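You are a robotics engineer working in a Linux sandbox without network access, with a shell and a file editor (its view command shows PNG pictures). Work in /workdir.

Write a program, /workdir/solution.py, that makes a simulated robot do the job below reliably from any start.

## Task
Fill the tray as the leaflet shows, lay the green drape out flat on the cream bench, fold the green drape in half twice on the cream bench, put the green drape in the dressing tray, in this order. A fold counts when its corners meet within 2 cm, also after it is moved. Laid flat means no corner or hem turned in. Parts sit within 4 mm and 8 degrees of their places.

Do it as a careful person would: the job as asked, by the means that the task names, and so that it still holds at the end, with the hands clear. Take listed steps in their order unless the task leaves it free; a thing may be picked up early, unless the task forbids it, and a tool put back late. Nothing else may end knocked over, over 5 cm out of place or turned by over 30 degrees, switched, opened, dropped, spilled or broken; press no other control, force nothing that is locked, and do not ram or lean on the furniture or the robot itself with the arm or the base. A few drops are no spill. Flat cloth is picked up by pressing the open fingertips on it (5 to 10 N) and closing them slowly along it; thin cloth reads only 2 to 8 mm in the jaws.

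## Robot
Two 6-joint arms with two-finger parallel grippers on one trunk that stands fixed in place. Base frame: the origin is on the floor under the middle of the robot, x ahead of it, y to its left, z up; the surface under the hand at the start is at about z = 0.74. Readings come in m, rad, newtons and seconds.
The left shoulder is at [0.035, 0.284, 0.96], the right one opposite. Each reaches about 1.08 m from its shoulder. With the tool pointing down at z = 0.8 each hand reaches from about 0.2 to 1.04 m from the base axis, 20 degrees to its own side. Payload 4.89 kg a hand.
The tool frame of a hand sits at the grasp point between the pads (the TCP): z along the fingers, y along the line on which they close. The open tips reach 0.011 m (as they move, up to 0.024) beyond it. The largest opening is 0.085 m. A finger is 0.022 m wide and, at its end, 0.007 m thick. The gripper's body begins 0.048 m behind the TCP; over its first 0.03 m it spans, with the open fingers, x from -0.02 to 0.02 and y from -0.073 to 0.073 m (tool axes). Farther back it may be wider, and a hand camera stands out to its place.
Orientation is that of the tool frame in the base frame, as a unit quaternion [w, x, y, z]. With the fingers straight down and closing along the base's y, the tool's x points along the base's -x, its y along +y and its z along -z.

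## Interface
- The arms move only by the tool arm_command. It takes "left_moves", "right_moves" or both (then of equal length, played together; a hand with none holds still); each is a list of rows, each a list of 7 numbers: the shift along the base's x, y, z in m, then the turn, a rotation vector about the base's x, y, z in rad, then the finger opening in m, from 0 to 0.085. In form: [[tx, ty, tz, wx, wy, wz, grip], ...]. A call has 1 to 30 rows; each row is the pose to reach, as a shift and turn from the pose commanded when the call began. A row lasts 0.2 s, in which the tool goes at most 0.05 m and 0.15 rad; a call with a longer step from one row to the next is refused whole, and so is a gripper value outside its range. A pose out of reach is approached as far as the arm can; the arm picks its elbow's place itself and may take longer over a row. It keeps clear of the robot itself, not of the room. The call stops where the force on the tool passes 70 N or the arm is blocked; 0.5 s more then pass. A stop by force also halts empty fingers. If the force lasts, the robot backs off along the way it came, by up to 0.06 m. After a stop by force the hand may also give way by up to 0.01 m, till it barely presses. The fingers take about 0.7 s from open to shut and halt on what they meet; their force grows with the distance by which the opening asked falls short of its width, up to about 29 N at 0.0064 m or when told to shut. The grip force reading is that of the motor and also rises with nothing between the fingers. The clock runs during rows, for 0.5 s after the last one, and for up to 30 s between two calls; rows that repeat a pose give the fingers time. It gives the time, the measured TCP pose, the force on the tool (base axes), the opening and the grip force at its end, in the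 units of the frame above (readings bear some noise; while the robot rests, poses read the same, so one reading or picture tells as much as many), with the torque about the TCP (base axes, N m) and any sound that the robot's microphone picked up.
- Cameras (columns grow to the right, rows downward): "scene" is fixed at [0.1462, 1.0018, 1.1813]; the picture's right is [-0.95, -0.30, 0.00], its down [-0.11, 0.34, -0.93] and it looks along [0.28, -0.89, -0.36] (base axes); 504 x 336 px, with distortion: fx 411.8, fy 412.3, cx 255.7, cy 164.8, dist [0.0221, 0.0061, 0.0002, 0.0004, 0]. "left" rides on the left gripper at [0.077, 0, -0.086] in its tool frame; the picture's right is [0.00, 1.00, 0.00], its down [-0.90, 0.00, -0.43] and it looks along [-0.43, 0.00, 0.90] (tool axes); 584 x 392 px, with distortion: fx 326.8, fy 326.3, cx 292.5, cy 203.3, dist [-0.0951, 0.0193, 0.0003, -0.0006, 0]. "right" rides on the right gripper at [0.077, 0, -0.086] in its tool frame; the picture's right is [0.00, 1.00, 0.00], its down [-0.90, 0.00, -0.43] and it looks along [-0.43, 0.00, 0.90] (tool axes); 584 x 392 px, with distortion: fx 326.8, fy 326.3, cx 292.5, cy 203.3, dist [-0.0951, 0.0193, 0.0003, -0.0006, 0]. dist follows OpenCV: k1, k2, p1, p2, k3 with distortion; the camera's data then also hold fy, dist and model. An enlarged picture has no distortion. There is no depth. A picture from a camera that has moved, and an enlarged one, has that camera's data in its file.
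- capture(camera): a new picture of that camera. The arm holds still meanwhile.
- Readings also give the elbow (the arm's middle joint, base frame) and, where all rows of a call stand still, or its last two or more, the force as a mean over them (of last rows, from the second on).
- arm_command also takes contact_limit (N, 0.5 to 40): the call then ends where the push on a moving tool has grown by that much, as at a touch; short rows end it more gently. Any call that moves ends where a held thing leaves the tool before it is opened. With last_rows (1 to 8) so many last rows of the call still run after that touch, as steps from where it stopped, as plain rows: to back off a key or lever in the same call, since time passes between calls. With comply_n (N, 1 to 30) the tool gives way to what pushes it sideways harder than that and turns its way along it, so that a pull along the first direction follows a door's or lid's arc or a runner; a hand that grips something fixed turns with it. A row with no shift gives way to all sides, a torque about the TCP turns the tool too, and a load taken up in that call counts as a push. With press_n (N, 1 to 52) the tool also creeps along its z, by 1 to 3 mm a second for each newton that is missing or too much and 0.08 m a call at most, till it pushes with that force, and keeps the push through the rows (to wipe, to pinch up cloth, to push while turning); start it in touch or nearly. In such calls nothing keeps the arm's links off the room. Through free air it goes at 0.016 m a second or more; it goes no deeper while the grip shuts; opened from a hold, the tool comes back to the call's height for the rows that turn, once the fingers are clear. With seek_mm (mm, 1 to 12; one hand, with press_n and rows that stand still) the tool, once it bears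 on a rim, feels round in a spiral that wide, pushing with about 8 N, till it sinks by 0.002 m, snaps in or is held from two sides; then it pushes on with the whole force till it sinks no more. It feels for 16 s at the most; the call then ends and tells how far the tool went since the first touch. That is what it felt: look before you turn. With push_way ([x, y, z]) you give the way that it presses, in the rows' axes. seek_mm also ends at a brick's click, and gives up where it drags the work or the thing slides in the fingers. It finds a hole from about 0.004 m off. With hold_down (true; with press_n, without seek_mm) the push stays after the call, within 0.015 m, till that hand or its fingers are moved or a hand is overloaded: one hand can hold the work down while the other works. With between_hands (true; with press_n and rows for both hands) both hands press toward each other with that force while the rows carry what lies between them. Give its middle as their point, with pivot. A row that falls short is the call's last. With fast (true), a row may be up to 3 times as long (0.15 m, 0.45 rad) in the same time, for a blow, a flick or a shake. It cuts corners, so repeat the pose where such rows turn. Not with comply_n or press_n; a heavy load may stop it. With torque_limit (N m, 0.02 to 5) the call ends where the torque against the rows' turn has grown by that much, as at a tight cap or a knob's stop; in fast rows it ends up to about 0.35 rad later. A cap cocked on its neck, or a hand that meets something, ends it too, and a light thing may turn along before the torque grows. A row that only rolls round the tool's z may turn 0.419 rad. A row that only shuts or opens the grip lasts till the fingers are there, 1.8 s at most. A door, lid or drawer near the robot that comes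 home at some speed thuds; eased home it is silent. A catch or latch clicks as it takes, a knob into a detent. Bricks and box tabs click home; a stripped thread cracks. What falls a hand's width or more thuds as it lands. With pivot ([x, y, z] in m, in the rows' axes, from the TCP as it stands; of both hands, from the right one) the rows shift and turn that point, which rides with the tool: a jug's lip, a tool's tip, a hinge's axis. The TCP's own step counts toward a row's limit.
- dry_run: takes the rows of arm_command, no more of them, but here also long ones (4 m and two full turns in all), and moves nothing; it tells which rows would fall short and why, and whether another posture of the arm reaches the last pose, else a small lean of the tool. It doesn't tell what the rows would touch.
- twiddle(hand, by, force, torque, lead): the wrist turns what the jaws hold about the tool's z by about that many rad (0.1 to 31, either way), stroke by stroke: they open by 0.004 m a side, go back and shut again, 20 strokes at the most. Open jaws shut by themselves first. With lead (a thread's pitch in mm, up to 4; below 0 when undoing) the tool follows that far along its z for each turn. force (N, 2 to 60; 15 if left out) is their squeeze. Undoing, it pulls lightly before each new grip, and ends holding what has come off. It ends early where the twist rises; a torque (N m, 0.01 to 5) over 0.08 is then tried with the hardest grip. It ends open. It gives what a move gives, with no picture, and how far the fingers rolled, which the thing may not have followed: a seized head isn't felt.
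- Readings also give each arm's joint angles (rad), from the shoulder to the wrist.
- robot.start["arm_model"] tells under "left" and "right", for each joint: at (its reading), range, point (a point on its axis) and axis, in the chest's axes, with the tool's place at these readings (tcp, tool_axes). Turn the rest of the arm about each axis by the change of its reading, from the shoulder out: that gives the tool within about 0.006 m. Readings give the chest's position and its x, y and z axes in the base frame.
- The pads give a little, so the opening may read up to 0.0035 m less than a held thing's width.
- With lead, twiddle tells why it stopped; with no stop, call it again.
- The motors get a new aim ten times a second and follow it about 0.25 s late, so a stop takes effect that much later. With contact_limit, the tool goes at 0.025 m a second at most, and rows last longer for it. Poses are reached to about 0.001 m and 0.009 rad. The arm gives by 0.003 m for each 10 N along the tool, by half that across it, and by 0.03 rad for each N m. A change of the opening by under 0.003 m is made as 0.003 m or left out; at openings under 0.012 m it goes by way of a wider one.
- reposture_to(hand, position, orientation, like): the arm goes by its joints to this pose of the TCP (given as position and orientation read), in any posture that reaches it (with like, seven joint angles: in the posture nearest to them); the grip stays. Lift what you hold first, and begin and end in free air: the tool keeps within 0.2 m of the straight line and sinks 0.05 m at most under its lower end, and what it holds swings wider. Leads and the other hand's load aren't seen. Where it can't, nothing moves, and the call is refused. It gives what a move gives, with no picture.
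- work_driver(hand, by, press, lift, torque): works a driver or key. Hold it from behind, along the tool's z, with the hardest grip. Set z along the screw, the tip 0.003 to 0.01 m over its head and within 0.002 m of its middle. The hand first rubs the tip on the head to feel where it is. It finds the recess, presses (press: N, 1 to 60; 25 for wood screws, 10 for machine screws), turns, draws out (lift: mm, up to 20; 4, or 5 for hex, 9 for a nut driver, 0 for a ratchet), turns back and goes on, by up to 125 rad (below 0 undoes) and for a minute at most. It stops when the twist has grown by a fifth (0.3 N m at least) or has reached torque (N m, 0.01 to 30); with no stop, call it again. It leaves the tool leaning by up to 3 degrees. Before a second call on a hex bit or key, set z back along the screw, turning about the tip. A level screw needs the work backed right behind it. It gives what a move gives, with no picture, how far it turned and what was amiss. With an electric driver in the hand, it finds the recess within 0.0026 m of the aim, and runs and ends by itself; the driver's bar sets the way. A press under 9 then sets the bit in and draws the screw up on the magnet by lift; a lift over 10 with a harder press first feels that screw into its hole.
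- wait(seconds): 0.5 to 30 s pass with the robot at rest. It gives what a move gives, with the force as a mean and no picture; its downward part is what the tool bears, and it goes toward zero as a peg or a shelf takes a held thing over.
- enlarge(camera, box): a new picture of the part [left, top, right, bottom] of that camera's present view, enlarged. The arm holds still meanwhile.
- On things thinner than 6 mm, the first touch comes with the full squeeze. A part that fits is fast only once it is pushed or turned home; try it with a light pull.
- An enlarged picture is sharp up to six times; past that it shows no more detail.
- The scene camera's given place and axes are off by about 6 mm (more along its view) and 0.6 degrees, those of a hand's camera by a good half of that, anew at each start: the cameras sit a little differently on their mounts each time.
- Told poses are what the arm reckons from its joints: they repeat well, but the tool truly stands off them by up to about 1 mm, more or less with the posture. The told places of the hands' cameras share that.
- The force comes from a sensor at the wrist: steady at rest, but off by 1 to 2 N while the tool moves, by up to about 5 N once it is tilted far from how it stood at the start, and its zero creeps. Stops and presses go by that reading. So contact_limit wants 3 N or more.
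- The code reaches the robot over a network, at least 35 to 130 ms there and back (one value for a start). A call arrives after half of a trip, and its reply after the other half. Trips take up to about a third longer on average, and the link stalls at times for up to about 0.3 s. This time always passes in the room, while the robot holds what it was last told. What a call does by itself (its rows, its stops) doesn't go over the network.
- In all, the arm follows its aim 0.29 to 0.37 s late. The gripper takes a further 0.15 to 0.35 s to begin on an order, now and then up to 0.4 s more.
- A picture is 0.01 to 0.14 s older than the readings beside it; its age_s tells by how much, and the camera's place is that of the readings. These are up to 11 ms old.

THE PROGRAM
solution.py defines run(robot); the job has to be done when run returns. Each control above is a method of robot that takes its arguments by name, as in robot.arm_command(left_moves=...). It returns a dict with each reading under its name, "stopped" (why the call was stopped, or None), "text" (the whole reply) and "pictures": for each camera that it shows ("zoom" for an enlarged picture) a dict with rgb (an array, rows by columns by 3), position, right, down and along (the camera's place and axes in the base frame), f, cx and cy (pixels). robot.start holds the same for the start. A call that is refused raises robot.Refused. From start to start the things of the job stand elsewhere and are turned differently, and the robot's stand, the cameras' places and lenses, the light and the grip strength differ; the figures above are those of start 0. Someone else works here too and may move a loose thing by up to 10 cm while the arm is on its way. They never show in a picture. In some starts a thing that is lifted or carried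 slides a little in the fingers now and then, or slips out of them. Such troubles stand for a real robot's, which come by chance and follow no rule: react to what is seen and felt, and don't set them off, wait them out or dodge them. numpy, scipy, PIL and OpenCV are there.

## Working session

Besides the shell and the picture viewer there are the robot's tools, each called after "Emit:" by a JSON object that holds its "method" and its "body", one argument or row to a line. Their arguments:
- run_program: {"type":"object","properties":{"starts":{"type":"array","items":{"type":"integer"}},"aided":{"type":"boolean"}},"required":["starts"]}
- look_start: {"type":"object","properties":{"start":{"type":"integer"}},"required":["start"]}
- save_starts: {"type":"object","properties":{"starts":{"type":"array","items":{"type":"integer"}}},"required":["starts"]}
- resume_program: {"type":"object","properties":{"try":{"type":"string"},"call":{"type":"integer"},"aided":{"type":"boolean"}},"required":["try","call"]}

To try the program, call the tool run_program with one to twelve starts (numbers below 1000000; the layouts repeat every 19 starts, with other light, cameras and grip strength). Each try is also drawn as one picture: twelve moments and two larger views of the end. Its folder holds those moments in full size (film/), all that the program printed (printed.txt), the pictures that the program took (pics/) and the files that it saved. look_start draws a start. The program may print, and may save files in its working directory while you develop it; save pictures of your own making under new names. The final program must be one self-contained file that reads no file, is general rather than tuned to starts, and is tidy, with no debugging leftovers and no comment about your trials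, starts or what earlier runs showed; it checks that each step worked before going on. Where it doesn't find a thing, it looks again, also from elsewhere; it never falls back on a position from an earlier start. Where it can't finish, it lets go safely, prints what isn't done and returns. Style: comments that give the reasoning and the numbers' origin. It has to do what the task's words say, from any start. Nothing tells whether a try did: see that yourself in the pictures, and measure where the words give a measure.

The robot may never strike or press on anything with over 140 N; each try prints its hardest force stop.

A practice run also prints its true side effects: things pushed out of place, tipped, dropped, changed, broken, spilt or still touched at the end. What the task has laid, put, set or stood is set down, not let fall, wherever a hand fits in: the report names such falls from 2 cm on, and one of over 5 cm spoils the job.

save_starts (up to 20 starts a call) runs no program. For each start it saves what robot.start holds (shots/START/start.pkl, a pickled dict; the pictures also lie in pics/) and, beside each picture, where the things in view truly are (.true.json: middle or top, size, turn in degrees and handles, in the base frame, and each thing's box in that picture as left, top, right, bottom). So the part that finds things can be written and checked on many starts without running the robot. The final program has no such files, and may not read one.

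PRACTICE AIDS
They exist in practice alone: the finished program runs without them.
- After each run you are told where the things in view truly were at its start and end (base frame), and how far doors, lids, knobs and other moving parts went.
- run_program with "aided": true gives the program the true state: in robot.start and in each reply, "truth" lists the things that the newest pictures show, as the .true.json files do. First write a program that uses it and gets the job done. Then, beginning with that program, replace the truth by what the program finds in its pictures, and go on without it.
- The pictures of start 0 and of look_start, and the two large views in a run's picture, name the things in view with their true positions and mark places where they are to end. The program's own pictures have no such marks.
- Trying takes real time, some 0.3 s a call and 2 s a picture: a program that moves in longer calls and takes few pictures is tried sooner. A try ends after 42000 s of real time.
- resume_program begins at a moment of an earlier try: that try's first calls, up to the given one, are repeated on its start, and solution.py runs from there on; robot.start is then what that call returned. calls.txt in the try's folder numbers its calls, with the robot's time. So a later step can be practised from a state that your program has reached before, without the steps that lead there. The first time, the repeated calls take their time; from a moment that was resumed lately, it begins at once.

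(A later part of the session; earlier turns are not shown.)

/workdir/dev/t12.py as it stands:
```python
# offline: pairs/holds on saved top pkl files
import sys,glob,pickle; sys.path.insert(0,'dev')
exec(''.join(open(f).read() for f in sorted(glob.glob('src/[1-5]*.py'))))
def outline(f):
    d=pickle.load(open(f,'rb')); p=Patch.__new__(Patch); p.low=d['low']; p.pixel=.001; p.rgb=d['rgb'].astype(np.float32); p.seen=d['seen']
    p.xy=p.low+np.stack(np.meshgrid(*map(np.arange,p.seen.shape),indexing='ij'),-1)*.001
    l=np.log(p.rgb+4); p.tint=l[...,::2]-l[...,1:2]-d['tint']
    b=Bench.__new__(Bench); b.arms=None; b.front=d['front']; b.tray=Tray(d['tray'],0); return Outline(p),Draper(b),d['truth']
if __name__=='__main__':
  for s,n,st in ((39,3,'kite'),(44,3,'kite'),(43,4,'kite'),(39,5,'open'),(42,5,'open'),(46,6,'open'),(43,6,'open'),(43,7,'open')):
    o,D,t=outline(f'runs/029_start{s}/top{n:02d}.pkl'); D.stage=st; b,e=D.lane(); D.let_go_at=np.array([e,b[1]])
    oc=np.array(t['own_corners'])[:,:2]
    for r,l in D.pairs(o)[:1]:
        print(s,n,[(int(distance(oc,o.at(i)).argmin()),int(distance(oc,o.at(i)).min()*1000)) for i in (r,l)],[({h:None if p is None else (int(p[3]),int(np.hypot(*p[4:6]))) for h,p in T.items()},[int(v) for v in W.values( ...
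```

```bash
cd /workdir; python3 dev/t29.py '066*'; python3 dev/t30.py '066*'
```

```text
148  7 flat s -2.4 | far-near: R [1,4,-2]     L [-1,5,-15]   halved [194,383,192,393] f8.9
          quar Rf,Rn,Ln,Lf [[-4,5,2],[0,0,1],[3,-2,20],[-4,-1,4]] D21
          pack Rf,Rn,Ln,Lf [[-9,10,6],[0,0,5],[6,6,23],[-10,12,7]] D23
149  6 flat s  2.7 | far-near: R [4,-3,0]     L [7,-2,-2]    halved [196,386,196,395] f6.8
149 24 flat s -4.8 | far-near: R [2,7,-3]     L [0,8,-8]     halved [196,386,194,395] f9.4
150  9 flat s  3.5 | far-near: R [4,2,-2]     L [6,3,-3]     halved [198,386,190,394] f7.9
          quar Rf,Rn,Ln,Lf [[-4,4,2],[0,0,1],[0,-8,8],[-3,-4,3]] D14
          quar Rf,Rn,Ln,Lf [[-3,4,3],[0,0,1],[2,-9,8],[-3,-3,4]] D15
          pack Rf,Rn,Ln,Lf [[-3,0,7],[0,0,5],[9,-7,13],[-5,1,8]] D17
151  7 flat s  3.9 | far-near: R [7,-5,-1]    L [3,-5,-2]    halved [197,386,195,397] f9.5
          quar Rf,Rn,Ln,Lf [[-16,10,1],[0,0,1],[-15,3,7],[-15,10,6]] D19
          pack Rf,Rn,Ln,Lf [[-17,10,5],[0,0,5],[-3,-6,9],[-18,12,9]] D23
151 17 flat s  0.2 | far-near: R [8,5,0]      L [4,7,-8]     halved [191,383,183,396] f14.7
152  9 flat s -1.5 | far-near: R [7,1,-1]     L [4,5,-4]     halved [200,390,194,394] f8.8
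          quar Rf,Rn,Ln,Lf [[-6,4,3],[0,0,1],[3,-3,9],[-5,1,5]] D13
          pack Rf,Rn,Ln,Lf [[-3,1,6],[0,0,5],[9,0,11],[-1,2,7]] D13
153  6 flat s  2.5 | far-near: R [-10,5,-2]   L [5,6,-7]     halved [192,390,195,392] f10.7
154 10 flat s -1.2 | far-near: R [6,1,-1]     L [4,3,-2]     halved [194,382,189,390] f7.4
          quar Rf,Rn,Ln,Lf [[-3,4,2],[0,0,1],[-1,-6,6],[-5,-2,2]] D11
          pack Rf,Rn,Ln,Lf [[-32,126,5],[0,0,5],[6,7,8],[-32,115,5]] D130
154 20 flat s  1.2 | far-near: R [1,0,-2]     L [3,7,-7]     halved [193,381,188,388] f8.2
          quar Rf,Rn,Ln,Lf [[-10,6,3],[0,0,1],[-3,-4,11],[-9,-2,6]] D15
          pack Rf,Rn,Ln,Lf [[-6,3,6],[0,0,6],[9,-2,15],[-6,2,8]] D18
155 13 flat s -1.5 | far-near: R [2,7,-1]     L [12,8,-2]    halved [192,385,196,397] f8.5
          quar Rf,Rn,Ln,Lf [[-6,7,3],[0,0,1],[-11,2,8],[-19,11,3]] D22
155 20 flat s -1.6 | far-near: R [3,3,-2]     L [5,11,-2]    halved [194,385,194,395] f9.8
156  9 flat s -0.9 | far-near: R [2,2,-2]     L [5,3,-2]     halved [197,391,194,396] f7.1
          quar Rf,Rn,Ln,Lf [[-8,6,1],[0,0,1],[-4,-4,5],[-9,2,2]] D11
          pack Rf,Rn,Ln,Lf [[-5,2,6],[0,0,5],[1,-5,10],[-5,1,7]] D10
157 20 flat s -4.7 | far-near: R [-12,11,-2]  L [9,14,1]     halved [190,388,195,400] f12.2
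158  8 flat s -3.3 | far-near: R [4,2,-2]     L [3,5,-2]     halved [193,382,190,390] f8.0
          quar Rf,Rn,Ln,Lf [[-11,5,3],[0,0,1],[-11,4,8],[-13,3,5]] D14
          pack Rf,Rn,Ln,Lf [[-9,4,5],[0,0,5],[-3,4,10],[-8,5,8]] D10
159 16 flat s -1.5 | far-near: R [2,0,-2]     L [-6,8,-18]   halved [197,388,187,388] f8.9
          quar Rf,Rn,Ln,Lf [[-98,-3,1],[0,0,1],[-85,-2,20],[-97,-2,4]] D98
          pack Rf,Rn,Ln,Lf [[-8,-3,7],[0,0,5],[6,2,24],[-11,3,8]] D23
148 aim-T 4 aim-B -1 inset T 15 len T 394 [4.3, 4.7] hung [[24,-18,-181],[28,-27,-178],[-6,-40,-162],[12,-28,-180]] quar x [-4,0,3,-4] flat z [2,1,14,1] [np.int64(1), np.int64(2), np.int64(3), np.int64(0)]
150 aim-T 2 aim-B 0 inset T 20 len T 395 [4.3, 4.3] hung [[25,-28,-177],[33,-28,-175],[21,-30,-165],[20,-28,-176]] quar x [-4,0,0,-3] flat z [1,2,2,1] [np.int64(1), np.int64(0), np.int64(3), np.int64(2)]
151 aim-T -1 aim-B 4 inset T 19 len T 396 [3.5, 4.0] hung [[-9,-21,-182],[8,-23,-162],[-19,-23,-175],[-22,-15,-178]] quar x [-16,0,-15,-15] flat z [1,1,1,1] [np.int64(0), np.int64(1), np.int64(2), np.int64(3)]
152 aim-T 2 aim-B -1 inset T 16 len T 392 [3.6, 4.5] hung [[2,-14,-183],[-1,-23,-176],[-17,-28,-161],[-7,-24,-179]] quar x [-6,0,3,-5] flat z [1,1,3,5] [np.int64(3), np.int64(2), np.int64(1), np.int64(0)]
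154 aim-T 2 aim-B 0 inset T 22 len T 395 [3.6, 4.1] hung [[31,-17,-177],[31,-29,-175],[9,-26,-166],[16,-29,-179]] quar x [-3,0,-1,-5] flat z [1,1,1,5] [np.int64(3), np.int64(0), np.int64(1), np.int64(2)]
154 aim-T 5 aim-B 1 inset T 21 len T 391 [3.2, 4.1] hung [[10,-28,-183],[14,-29,-177],[-1,-33,-169],[4,-35,-182]] quar x [-10,0,-3,-9] flat z [1,1,6,1] [np.int64(1), np.int64(0), np.int64(3), np.int64(2)]
155 aim-T 3 aim-B -4 inset T 18 len T 393 [4.1, 3.5] hung [[32,-22,-168],[42,-29,-161],[13,-24,-161],[10,-20,-175]] quar x [-6,0,-11,-19] flat z [1,1,2,1] [np.int64(1), np.int64(2), np.int64(3), np.int64(0)]
156 aim-T 1 aim-B -2 inset T 17 len T 395 [3.6, 4.3] hung [[24,-26,-176],[27,-26,-175],[4,-16,-171],[15,-22,-180]] quar x [-8,0,-4,-9] flat z [6,1,1,4] [np.int64(3), np.int64(0), np.int64(1), np.int64(2)]
158 aim-T 3 aim-B 0 inset T 21 len T 393 [4.0, 4.0] hung [[-16,-21,-175],[-1,-35,-168],[-32,3,-167],[-16,-6,-176]] quar x [-11,0,-11,-13] flat z [1,1,3,11] [np.int64(1), np.int64(2), np.int64(3), np.int64(0)]
159 aim-T 3 aim-B -1 inset T 15 len T 388 [4.0, 4.8] hung [[14,-21,-179],[10,-26,-178],[-13,-8,-171],[-6,-24,-181]] quar x [-98,0,-85,-97] flat z [1,1,14,1] [np.int64(1), np.int64(2), np.int64(3), np.int64(0)]
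```

```bash
cd /workdir; python3 dev/close.py top,diag,low 'runs/066_start148/close*.pkl' 'runs/066_start151/close*.pkl' 'runs/066_start159/close*.pkl'
```

```text
(no output)
```

View /workdir/out/a.png

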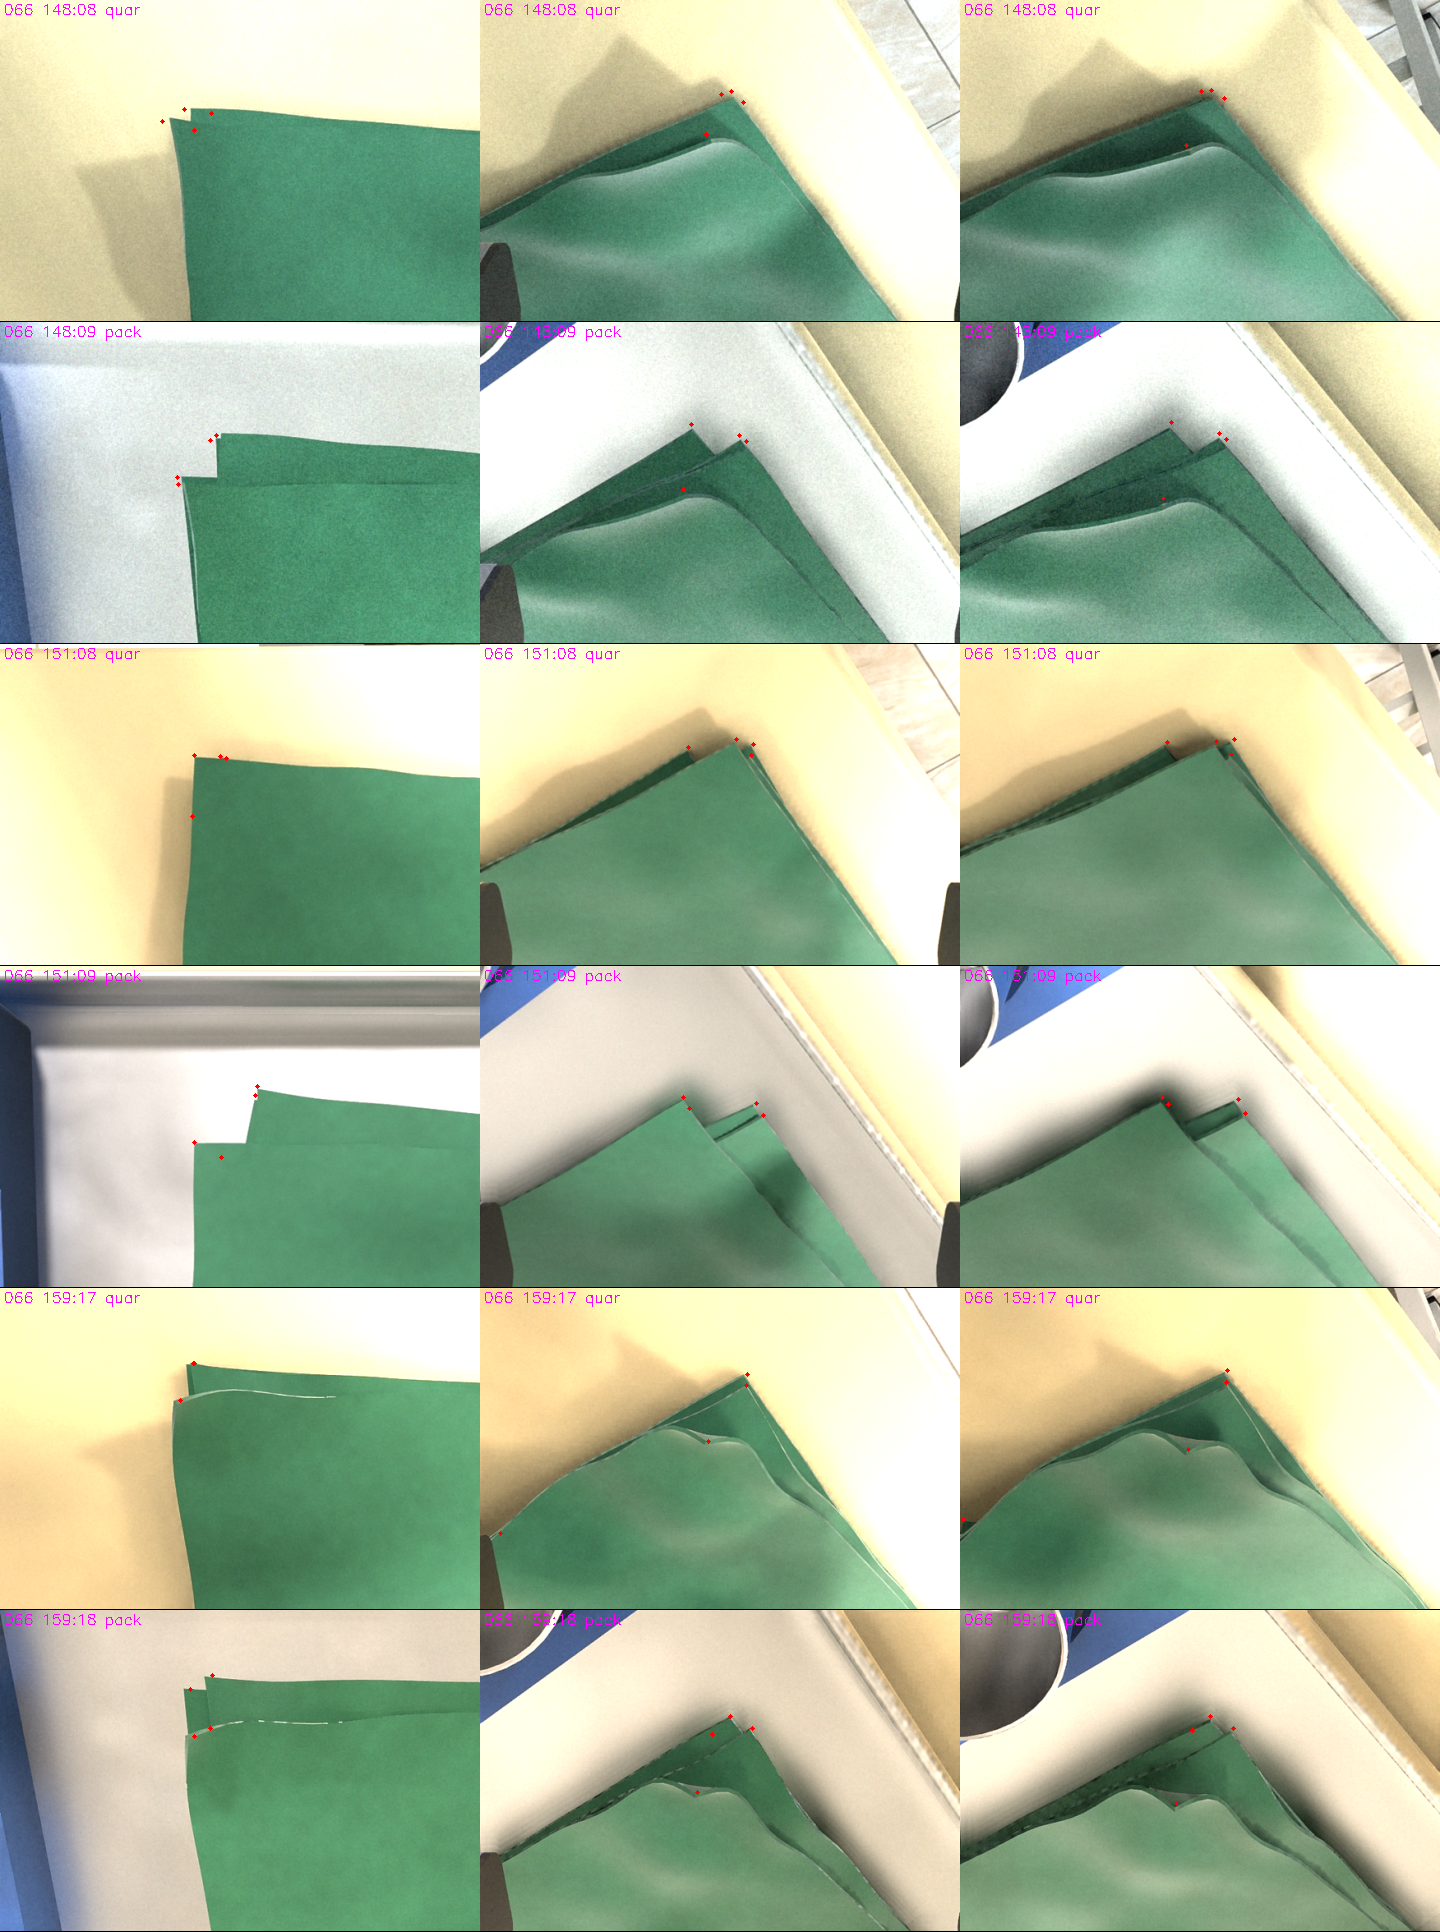

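```bash
cd /workdir; grep -n -B4 -A2 -E "STOP.*(force|N\b)|refused" runs/066*/log.txt | grep -v "press \[" | cut -c1-260 | head -80
```

```text
runs/066_start149/log.txt-45-[234 413s] pinch halved {'left': (4.0, 0, [-12.0, 0.0])}
runs/066_start149/log.txt-47-[235 415s] pinch halved {'left': (4.0, 0, [-12.0, 0.0])}
runs/066_start149/log.txt-48-[235 415s]    press None
runs/066_start149/log.txt:49:[237 455s] >> Trying again: a move was refused: the controller broke the call off; the robot may have moved
runs/066_start149/log.txt-50-[243 469s] clearance 187.1 296.0
runs/066_start149/log.txt-51-[250 486s] VIEW 7 kite area 0.22 sides [197, 189, 177, 197] flaw 37 shear -45.8 ('open', 0.21, 'dist', [10, 17, 37, 44, 47, 54])
--
runs/066_start151/log.txt-110-[668 1213s] >> Trying again: the fingers did not take the cloth as they should
runs/066_start151/log.txt-111-[676 1223s] VIEW 23 kite area 0.40 sides [223, 475, 268, 352] flaw 100 shear -5.6 ('open', 0.39, 'dist', [27, 231, 240, 323, 341, 489])
runs/066_start151/log.txt-112-[692 1250s] pinch kite {'left': (3.2, 16, [-12.0, -3.0]), 'right': (3.2, 16, [12.0, 2.0])}
runs/066_start151/log.txt:114:[701 1270s] STOP stopped in row 2 (left hand): the force on the tool passed its limit at 97 N (the readings are from after the  0.05 0.056
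runs/066_start151/log.txt-115-[701 1270s] >> Trying again: the arm was stopped: stopped in row 2 (left hand): the force on the tool passed its limit at 97 N (the readings are from after the stop) (hand on the other arm); the commanded pose is now the measured 
runs/066_start151/log.txt-116-[704 1276s] VIEW 24 open area 0.47 sides [424, 152, 383, 240] flaw 74 shear -16.8 ('open', 0.48, 'dist', [114, 144, 205, 208, 346, 412])
--
runs/066_start153/log.txt-67-[382 680s] >> Trying again: the fingers did not take the cloth as they should
runs/066_start153/log.txt-68-[388 689s] VIEW 14 kite area 0.38 sides [215, 482, 215, 482] flaw 165 shear -3.4 ('open', 0.38, 'dist', [117, 228, 234, 266, 317, 494])
runs/066_start153/log.txt-69-[406 712s] pinch kite {'left': (2.8, 6, [-12.0, -1.0]), 'right': (2.4, 6, [12.0, 1.0])}
runs/066_start153/log.txt:71:[415 732s] STOP stopped in row 3 (left hand): the force on the tool passed its limit at 90 N (the readings are from after the  0.05 0.0584
runs/066_start153/log.txt-72-[415 732s] >> Trying again: the arm was stopped: stopped in row 3 (left hand): the force on the tool passed its limit at 90 N (the readings are from after the stop) (hand on the other arm); the commanded pose is now the measured on
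runs/066_start153/log.txt-73-[419 741s] VIEW 15 open area 0.41 sides [387, 190, 364, 166] flaw 38 shear -16.7 ('open', 0.41, 'dist', [34, 173, 191, 204, 358, 387])
--
runs/066_start155/log.txt-103-[538 1084s] >> Trying again: the fingers did not take the cloth as they should
runs/066_start155/log.txt-104-[544 1093s] VIEW 22 kite area 0.32 sides [217, 362, 208, 377] flaw 80 shear -30.5 ('open', 0.34, 'dist', [67, 262, 265, 271, 298, 535])
runs/066_start155/log.txt-105-[554 1112s] pinch kite {'left': (2.7, 13, [-11.0, -4.0]), 'right': (11.1, 13, [11.0, 4.0])}
runs/066_start155/log.txt:107:[562 1132s] STOP stopped in row 3 (left hand): the force on the tool passed its limit at 85 N (the readings are from after the  0.0508 0.0581
runs/066_start155/log.txt-108-[562 1132s] >> Trying again: the arm was stopped: stopped in row 3 (left hand): the force on the tool passed its limit at 85 N (the readings are from after the stop) (hand on the other arm); the commanded pose is now the measured 
runs/066_start155/log.txt-109-[565 1138s] VIEW 23 open area 0.45 sides [407, 211, 319, 217] flaw 39 shear 25.6 ('open', 0.46, 'dist', [35, 196, 212, 237, 387, 389])
```

```bash
cd /workdir; sed -n 1,3p runs/066_start150/calls.txt; grep -n "" runs/066_start150/calls.txt | sed -n 330,400p | cut -c1-150; cat dev/t12.py dev/t13.py
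```

```text
1 2.1 s arm_command
2 4.0 s arm_command
3 4.1 s capture
330:330 580.0 s enlarge
331:331 582.3 s arm_command
332:332 582.4 s capture
333:333 582.5 s enlarge
334:334 583.6 s arm_command
335:335 583.6 s capture
336:336 583.7 s enlarge
337:337 584.9 s arm_command
338:338 587.4 s arm_command
339:339 589.1 s arm_command
340:340 589.1 s capture
341:341 593.8 s arm_command
342:342 593.9 s capture
343:343 594.0 s capture
344:344 596.3 s arm_command
345:345 598.0 s arm_command
346:346 598.9 s arm_command
347:347 600.0 s arm_command
348:348 608.3 s arm_command
349:349 609.2 s arm_command
350:350 614.0 s arm_command
351:351 614.1 s capture
352:352 619.1 s arm_command
353:353 621.2 s arm_command
354:354 622.5 s arm_command
355:355 623.4 s arm_command
356:356 627.0 s arm_command
357:357 630.2 s arm_command
358:358 630.2 s capture
359:359 631.3 s arm_command
360:360 633.4 s arm_command
361:361 633.5 s capture
362:362 633.5 s enlarge
363:363 636.0 s arm_command
364:364 636.1 s capture
365:365 636.2 s enlarge
366:366 637.3 s arm_command
367:367 637.4 s capture
368:368 637.4 s enlarge
369:369 638.5 s arm_command
370:370 640.6 s arm_command
371:371 641.6 s arm_command
372:372 643.1 s arm_command
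373:373 643.1 s capture
374:374 645.3 s arm_command
375:375 645.4 s capture
376:376 648.0 s arm_command
377:377 648.2 s capture
378:378 650.5 s arm_command
379:379 650.6 s capture
380:380 652.1 s arm_command
381:381 652.2 s capture
382:382 653.4 s arm_command
383:383 654.7 s arm_command
# offline: pairs/holds on saved top pkl files
import sys,glob,pickle; sys.path.insert(0,'dev')
exec(''.join(open(f).read() for f in sorted(glob.glob('src/[1-5]*.py'))))
def outline(f):
    d=pickle.load(open(f,'rb')); p=Patch.__new__(Patch); p.low=d['low']; p.pixel=.001; p.rgb=d['rgb'].astype(np.float32); p.seen=d['seen']
    p.xy=p.low+np.stack(np.meshgrid(*map(np.arange,p.seen.shape),indexing='ij'),-1)*.001
    l=np.log(p.rgb+4); p.tint=l[...,::2]-l[...,1:2]-d['tint']
    b=Bench.__new__(Bench); b.arms=None; b.front=d['front']; b.tray=Tray(d['tray'],0); return Outline(p),Draper(b),d['truth']
if __name__=='__main__':
  for s,n,st in ((39,3,'kite'),(44,3,'kite'),(43,4,'kite'),(39,5,'open'),(42,5,'open'),(46,6,'open'),(43,6,'open'),(43,7,'open')):
    o,D,t=outline(f'runs/029_start{s}/top{n:02d}.pkl'); D.stage=st; b,e=D.lane(); D.let_go_at=np.array([e,b[1]])
    oc=np.array(t['own_corners'])[:,:2]
    for r,l in D.pairs(o)[:1]:
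        print(s,n,[(int(distance(oc,o.at(i)).argmin()),int(distance(oc,o.at(i)).min()*1000)) for i in (r,l)],[({h:None if p is None else (int(p[3]),int(np.hypot(*p[4:6]))) for h,p in T.items()},[int(v) for v in W.values()]) for T,W in D.holds(o,r,l)][:2])
# mock robot: catches Python errors in the cloth moves
exec(open('dev/t12.py').read().split("if __name__")[0])
class Mock(Arms):
    def __init__(s): s.aim={'left':pose((.5,.5),1.05,grip=.08),'right':pose((.5,-.3),1.05,grip=.08)}; s.rows=0; s.maxlean=0
    def width(s,h): return .0025 if getattr(s,"thin",0) else .005
    def load(s,h): return np.zeros((2,3))
    def can(s,paths):
        try: s._rows(paths,.3,.8); return True
        except Snag: return False
    def move(s,paths,step=.045,hold=None,**o):
        R=s._rows(paths,step); s.rows+=len(R); s.maxlean=max(s.maxlean,np.hypot(R[...,4],R[...,5]).max())
        for i,h in enumerate(paths): s.aim[h]=R[-1,i].copy()
def setup(f,st):
    o,D,t=outline(f); D.stage=st; D.arms=D.bench.arms=Mock(); D.still_there=lambda *a:True; D.clearance=lambda f:.15; D.arms.thin=st=="kite"; D.bench.find_tray=lambda:None; b,e=D.lane(); D.let_go_at=np.array([e,b[1]]); return o,D
if __name__=='__main__':
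  for s,n,st,fn in ((43,2,'heap','lay_kite'),(44,2,'heap','lay_kite'),(43,4,'kite','lay_by_two'),(43,6,'open','lay_by_two'),(43,7,'open','lay_by_two'),(43,8,'open','fold_across'),(43,11,'open','fold_along'),(43,13,'open','pack')):
    o,D=setup(f'runs/029_start{s}/top{n:02d}.pkl',st); r=getattr(D,fn)(o); print(s,n,fn,r,D.stage,D.arms.rows,int(D.arms.maxlean),{h:a.round(2).tolist() for h,a in D.arms.aim.items()})
```

```bash
cd /workdir; cat dev/x_tent.py; for r in 059 060 061 062; do echo $r; tail -n +283 runs/${r}_start89/calls.txt | awk '{printf "%s:%s ", $2, substr($4,1,3)} END {print ""}'; cat runs/${r}_start89/log.txt | cut -c1-200 | grep -v "press" | head -20; done
```

```text
def _snap(d,tag):
    S=_TR.setdefault('snap',[]); a=d.arms; ims=[]
    ims.append(cv2.resize(a.robot.enlarge(camera='right',box=[292-120,150,292+120,310])['pictures']['zoom']['rgb'][:,:,::-1],(360,240),interpolation=cv2.INTER_AREA)[::-1,::-1])
    txt='%s %s'%(tag,[mm(a.width(h)) for h in HANDS]); log('STEP',txt,'tips',[round(1000*(at_tips(a.aim[h])[2]-BENCH),1) for h in HANDS],_cs(d))
    im=np.vstack(ims).astype(float); im=np.clip(im*110/max(np.percentile(im[...,1],50),1),0,255).astype(np.uint8).copy(); cv2.putText(im,txt,(3,14),0,.42,(0,0,255)); S.append(im)
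    T=S+[S[0]*0]*(-len(S)%5); cv2.imwrite('steps.png',np.vstack([np.hstack(T[i:i+5]) for i in range(0,len(T),5)]))
def _cs(d):
    for h in HANDS:
        _TR['last']=[]; d.bench.eyes[h].look()
        if _dr(): break
    else: return None
    c=np.array(_dr()['own_corners'])
    if 'order' not in _TR:
        o=np.argsort(-c[:,1]); _TR['order']=sorted(o[:2],key=lambda i:-c[i,2])+sorted(o[2:],key=lambda i:-c[i,2])
    return dict(zip(('T1','B1','T2','B2'),np.round((c[_TR['order']]-[0,0,BENCH])*1000).astype(int).tolist())),'D',int(1000*max(distance(p,q) for p in c for q in c))
def _run(robot):
    bench = Bench(robot)
    bench.tray=Tray(np.array([0.7252,-0.2243]),-0.71); bench.front=front=0.449
    bench.eyes['left'].mount=np.r_[np.radians([-0.12,-0.17,-0.03]),np.array([2.0,-1.3,-0.3])/1000]
    d = Draper(bench); d.stage='halved'; a=d.arms; aim=a.aim; d.still_there=lambda *k:True
    log('STEP',P); outline=d.view(); log('STEP start',_cs(d))
    near, far = outline.middle_line(0, 3, 1, 2); along=unit(far-near)
    near=near+P.get('aim',0)*turned(along,90); far=far+P.get('aim2',0)*turned(along,90); log('STEP mid',mm(near),mm(far))
    T={'left':d.pinch_pose('left',far-P.get('il',.016)*along,heading(along),-12),'right':d.pinch_pose('right',near+P.get('ir',.016)*along,heading(along),12)}
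    H=HANDS
    for st in P['steps'].split():
        k,v=st[0],[float(x)/1000 for x in st[1:].rstrip('!').split(',') if x]
        if k in 'LRB': H={'L':['left'],'R':['right'],'B':HANDS}[k]
        if k=='w': a.move({h:q[:2]+[changed(q[1],rise=-.02)] for h,q in d.approach(T,v[0]).items()})
        if k=='d':
            if H==['right']: d.approach=lambda t,o,f=d.approach:{h:[changed(q[1],rise=-.02),changed(q[1],rise=-.02),q[2]] for h,q in f(t,o).items()}
            d.touch_down(outline,{h:T[h] for h in H},v[0],v[1]*1000)
        if k=='g': a.go('right',changed(T['right'],rise=v[1],grip=v[0]),step=.01)
        if k=='c': a.grip(H,v[0],rows=int(v[1]*1000),**d.press)
        if k=='s': a.grip(H,0)
        if k=='u': a.move({h:[changed(aim[h],rise=v[0])] for h in H},step=v[1])
        if k=='a':
            s=_TR.setdefault('s0',aim['left'].copy()); z=v[0]; a.go('left',changed(s,s[:2]-along*(.18-np.sqrt(.18**2-z*z))*v[1]*1000,rise=z),step=.006)
        if k=='e': a.move({h:[changed(aim[h],T[h][:2],T[h][2]+v[0])] for h in HANDS},step=v[1])
        if k=='o': a.grip(H,v[0],rows=int(v[1]*1000))
        if k=='p': d.press['press_n']=v[0]*1000; a.move({h:[aim[h]]*int(v[1]*1000) for h in H},**d.press)
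        if k=='h': hung=d.hang(d.lane()[0],SIDE/2)
        if k=='l':
            lead=v[0] if v else 0; end=front+.21
            d.carry({h:[changed(p,(x+lead*(h=='left'),p[1]),BENCH+z+lead*up*(h=='left')) for x,z,up in ((front-.025,.2,1),(front-.025,.06,1),(front+.04,.04,.5),(end-.03,.03,0),(end,.014,0))] for h,p in hung.items()}); d.release(HANDS)
        if k=='v': d.stage='quartered'; d.view()
        if st.endswith('!'): _snap(d,st[:-1])
        elif k in 'hl': log('STEP',k,[mm(a.width(h)) for h in HANDS],_cs(d))
059
533.5:arm 534.4:arm 534.5:cap 534.7:cap 538.8:arm 540.4:arm 542.7:arm 544.4:arm 545.3:arm 546.4:arm 556.8:arm 557.7:arm 560.4:arm 561.7:arm 561.8:enl 561.9:cap 578.2:arm 578.3:enl 578.4:cap 585.3:arm 586.2:arm 586.3:enl 586.4:cap 588.1:arm 589.6:arm 589.7:enl 589.8:cap 594.1:arm 594.2:cap 594.3:cap 594.3:cap 598.5:arm 600.6:arm 601.7:arm 601.8:cap 
[0 0s] STEP {'aim': -0.001, 'ir': 0.027, 'steps': 'w50 L d46,9 c0,12 s a55,1 R g36,4! o16,4! o0,4 s! u9,2 e45,8! h l'}
[3 534s] VIEW 1 halved area 0.49 sides [193, 382, 191, 393] flaw 7 shear -0.9 ('open', 0.5, 'dist', [5, 5, 391, 393, 396, 398])
[4 534s] STEP start ({'T1': [482, 437, 2], 'B1': [485, 442, 1], 'T2': [485, 44, 2], 'B2': [490, 46, 1]}, 'D', 398)
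[4 534s] STEP mid [481.0, 241.8] [672.7, 243.9]
[16 562s] STEP g36,4 [4.4, 36.4] tips [np.float64(53.7), np.float64(4.0)] ({'T1': [503, 425, 2], 'B1': [506, 431, 1], 'T2': [505, 56, 2], 'B2': [510, 59, 1]}, 'D', 375)
[19 578s] STEP o16,4 [4.4, 15.6] tips [np.float64(53.7), np.float64(4.0)] ({'T1': [497, 413, 2], 'B1': [500, 418, 1], 'T2': [501, 67, 2], 'B2': [506, 68, 1]}, 'D', 351)
[23 586s] STEP s [4.4, 4.0] tips [np.float64(53.7), np.float64(4.0)] ({'T1': [492, 403, 2], 'B1': [494, 408, 1], 'T2': [494, 76, 2], 'B2': [500, 77, 1]}, 'D', 332)
[27 590s] STEP e45,8 [4.4, 4.0] tips [np.float64(45.0), np.float64(44.5)] ({'T1': [485, 392, 2], 'B1': [488, 397, 1], 'T2': [484, 88, 2], 'B2': [489, 88, 1]}, 'D', 309)
[29 594s] STEP h [4.0, 4.0] ({'T1': [386, 48, 74], 'B1': [391, 30, 71], 'T2': [412, 32, 74], 'B2': [403, 30, 70]}, 'D', 30)
[31 594s] hung [4.0, 4.0] span 125.7 [[0.39, 0.031, 0.811], [0.386, 0.048, 0.814], [0.411, 0.033, 0.814], [0.402, 0.031, 0.81]]
[35 602s] STEP l [50.0, 50.4] ({'T1': [510, 19, 5], 'B1': [511, 16, 3], 'T2': [522, 16, 1], 'B2': [512, 20, 2]}, 'D', 13)
[35 602s] END t 601.7 real 580
060
533.5:arm 534.4:arm 534.5:cap 534.7:cap 538.8:arm 540.4:arm 542.7:arm 544.4:arm 552.9:arm 553.9:arm 556.6:arm 557.9:arm 557.9:enl 558.0:cap 579.9:arm 580.9:arm 581.0:enl 581.0:cap 582.8:arm 584.5:arm 588.8:arm 588.9:cap 593.0:arm 595.9:arm 597.3:arm 597.4:cap 598.3:arm 601.4:arm 604.6:arm 604.6:cap 605.9:arm 606.0:cap 607.5:arm 607.5:cap 
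[0 0s] STEP {'aim': 0.004, 'aim2': 0.003, 'ir': 0.025, 'steps': 'w50 L d46,9 c0,12 s a55,1 R g36,5! o0,8 s! u9,2 e45,8 h l13 v'}
[3 534s] VIEW 1 halved area 0.49 sides [193, 382, 191, 393] flaw 7 shear -0.9 ('open', 0.5, 'dist', [5, 5, 391, 393, 396, 398])
[4 534s] STEP start ({'T1': [482, 437, 2], 'B1': [485, 442, 1], 'T2': [485, 44, 2], 'B2': [490, 46, 1]}, 'D', 398)
[4 534s] STEP mid [481.0, 246.8] [672.6, 246.9]
[14 558s] STEP g36,5 [2.0, 36.0] tips [np.float64(53.0), np.float64(5.0)] ({'T1': [503, 431, 2], 'B1': [505, 440, 1], 'T2': [509, 52, 2], 'B2': [511, 53, 1]}, 'D', 388)
[18 581s] STEP s [2.0, 8.4] tips [np.float64(53.0), np.float64(5.0)] ({'T1': [499, 415, 2], 'B1': [502, 433, 1], 'T2': [505, 64, 2], 'B2': [508, 62, 1]}, 'D', 371)
[22 589s] STEP h [2.0, 2.4] ({'T1': [437, 44, 61], 'B1': [448, 280, -41], 'T2': [443, 38, 58], 'B2': [515, 191, 1]}, 'D', 261)
[26 597s] STEP l [50.0, 50.4] ({'T1': [499, 25, 2], 'B1': [409, 284, -32], 'T2': [492, 36, 1], 'B2': [619, 198, 1]}, 'D', 276)
[34 608s] VIEW 2 quartered area 0.33 sides [180, 222, 283, 314] flaw 49 shear 80.4 ('open', 0.34, 'dist', [13, 205, 210, 229, 263, 276])
[34 608s] END t 607.5 real 586
061
533.5:arm 534.4:arm 534.5:cap 534.7:cap 538.9:arm 540.4:arm 542.7:arm 544.4:arm 548.3:arm 549.2:arm 552.0:arm 553.3:arm 553.4:enl 553.4:cap 580.2:arm 581.1:arm 581.1:enl 581.4:cap 583.1:arm 584.6:arm 589.0:arm 589.0:cap 593.2:arm 596.1:arm 597.3:arm 597.4:cap 598.3:arm 601.5:arm 604.6:arm 604.6:cap 
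[0 0s] STEP {'aim': -0.005, 'aim2': -0.004, 'ir': 0.025, 'steps': 'w50 L d46,9 c0,12 s a55,1 R g36,5! o0,8 s! u9,2 e45,8 h l13 v'}
[3 534s] VIEW 1 halved area 0.49 sides [193, 382, 191, 393] flaw 7 shear -0.9 ('open', 0.5, 'dist', [5, 5, 391, 393, 396, 398])
[4 534s] STEP start ({'T1': [482, 437, 2], 'B1': [485, 442, 1], 'T2': [485, 44, 2], 'B2': [490, 46, 1]}, 'D', 398)
[4 534s] STEP mid [481.0, 237.8] [672.7, 240.3]
[14 553s] STEP g36,5 [4.8, 36.4] tips [np.float64(53.2), np.float64(5.0)] ({'T1': [504, 423, 2], 'B1': [507, 429, 1], 'T2': [503, 52, 2], 'B2': [508, 54, 1]}, 'D', 377)
[18 581s] STEP s [4.0, 4.0] tips [np.float64(53.2), np.float64(5.0)] ({'T1': [492, 398, 2], 'B1': [495, 403, 1], 'T2': [493, 73, 1], 'B2': [499, 72, 1]}, 'D', 331)
[22 589s] STEP h [4.0, 4.0] ({'T1': [397, 50, 73], 'B1': [413, 31, 69], 'T2': [433, 31, 74], 'B2': [415, 27, 70]}, 'D', 40)
[26 597s] STEP l [50.0, 50.0] ({'T1': [500, 33, 5], 'B1': [500, 31, 3], 'T2': [512, 27, 1], 'B2': [501, 34, 1]}, 'D', 14)
[30 605s] VIEW 2 quartered area 0.25 sides [197, 188, 197, 196] flaw 4 shear 4.5 ('open', 0.26, 'dist', [2, 3, 4, 12, 13, 14])
[30 605s] END t 604.6 real 488
062
533.5:arm 534.4:arm 534.5:cap 534.7:cap 538.9:arm 540.4:arm 542.7:arm 544.4:arm 548.4:arm 549.3:arm 549.3:enl 549.4:cap 552.1:arm 553.5:arm 553.5:enl 553.6:cap 575.8:arm 576.7:arm 576.8:enl 576.8:cap 578.6:arm 580.1:arm 584.5:arm 584.5:cap 588.8:arm 590.9:arm 592.0:arm 592.1:cap 
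[0 0s] STEP {'aim': 0.003, 'aim2': 0.003, 'il': 0.007, 'ir': 0.023, 'steps': 'w50 L d46,9 c0,12 s! a55,1 R g36,5! o0,8 s! u9,2 e45,8 h l13'}
[3 534s] VIEW 1 halved area 0.49 sides [193, 382, 191, 393] flaw 7 shear -0.9 ('open', 0.5, 'dist', [5, 5, 391, 393, 396, 398])
[4 534s] STEP start ({'T1': [482, 437, 2], 'B1': [485, 442, 1], 'T2': [485, 44, 2], 'B2': [490, 46, 1]}, 'D', 398)
[4 534s] STEP mid [481.0, 245.8] [672.6, 246.9]
[12 549s] STEP s [3.6, 50.4] tips [np.float64(2.3), np.float64(30.0)] ({'T1': [498, 434, 2], 'B1': [500, 439, 1], 'T2': [500, 48, 2], 'B2': [504, 50, 1]}, 'D', 391)
[16 554s] STEP g36,5 [3.6, 36.0] tips [np.float64(54.0), np.float64(5.0)] ({'T1': [504, 431, 2], 'B1': [507, 436, 1], 'T2': [510, 54, 2], 'B2': [515, 57, 1]}, 'D', 382)
[20 577s] STEP s [3.6, 3.6] tips [np.float64(54.0), np.float64(5.0)] ({'T1': [498, 412, 2], 'B1': [502, 421, 1], 'T2': [505, 66, 2], 'B2': [510, 67, 1]}, 'D', 355)
[24 584s] STEP h [3.6, 3.6] ({'T1': [402, 56, 70], 'B1': [434, 45, 54], 'T2': [446, 42, 61], 'B2': [432, 47, 53]}, 'D', 47)
[28 592s] STEP l [50.4, 50.4] ({'T1': [495, 39, 5], 'B1': [486, 42, 3], 'T2': [495, 43, 1], 'B2': [488, 48, 1]}, 'D', 12)
[28 592s] END t 592.0 real 462
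```

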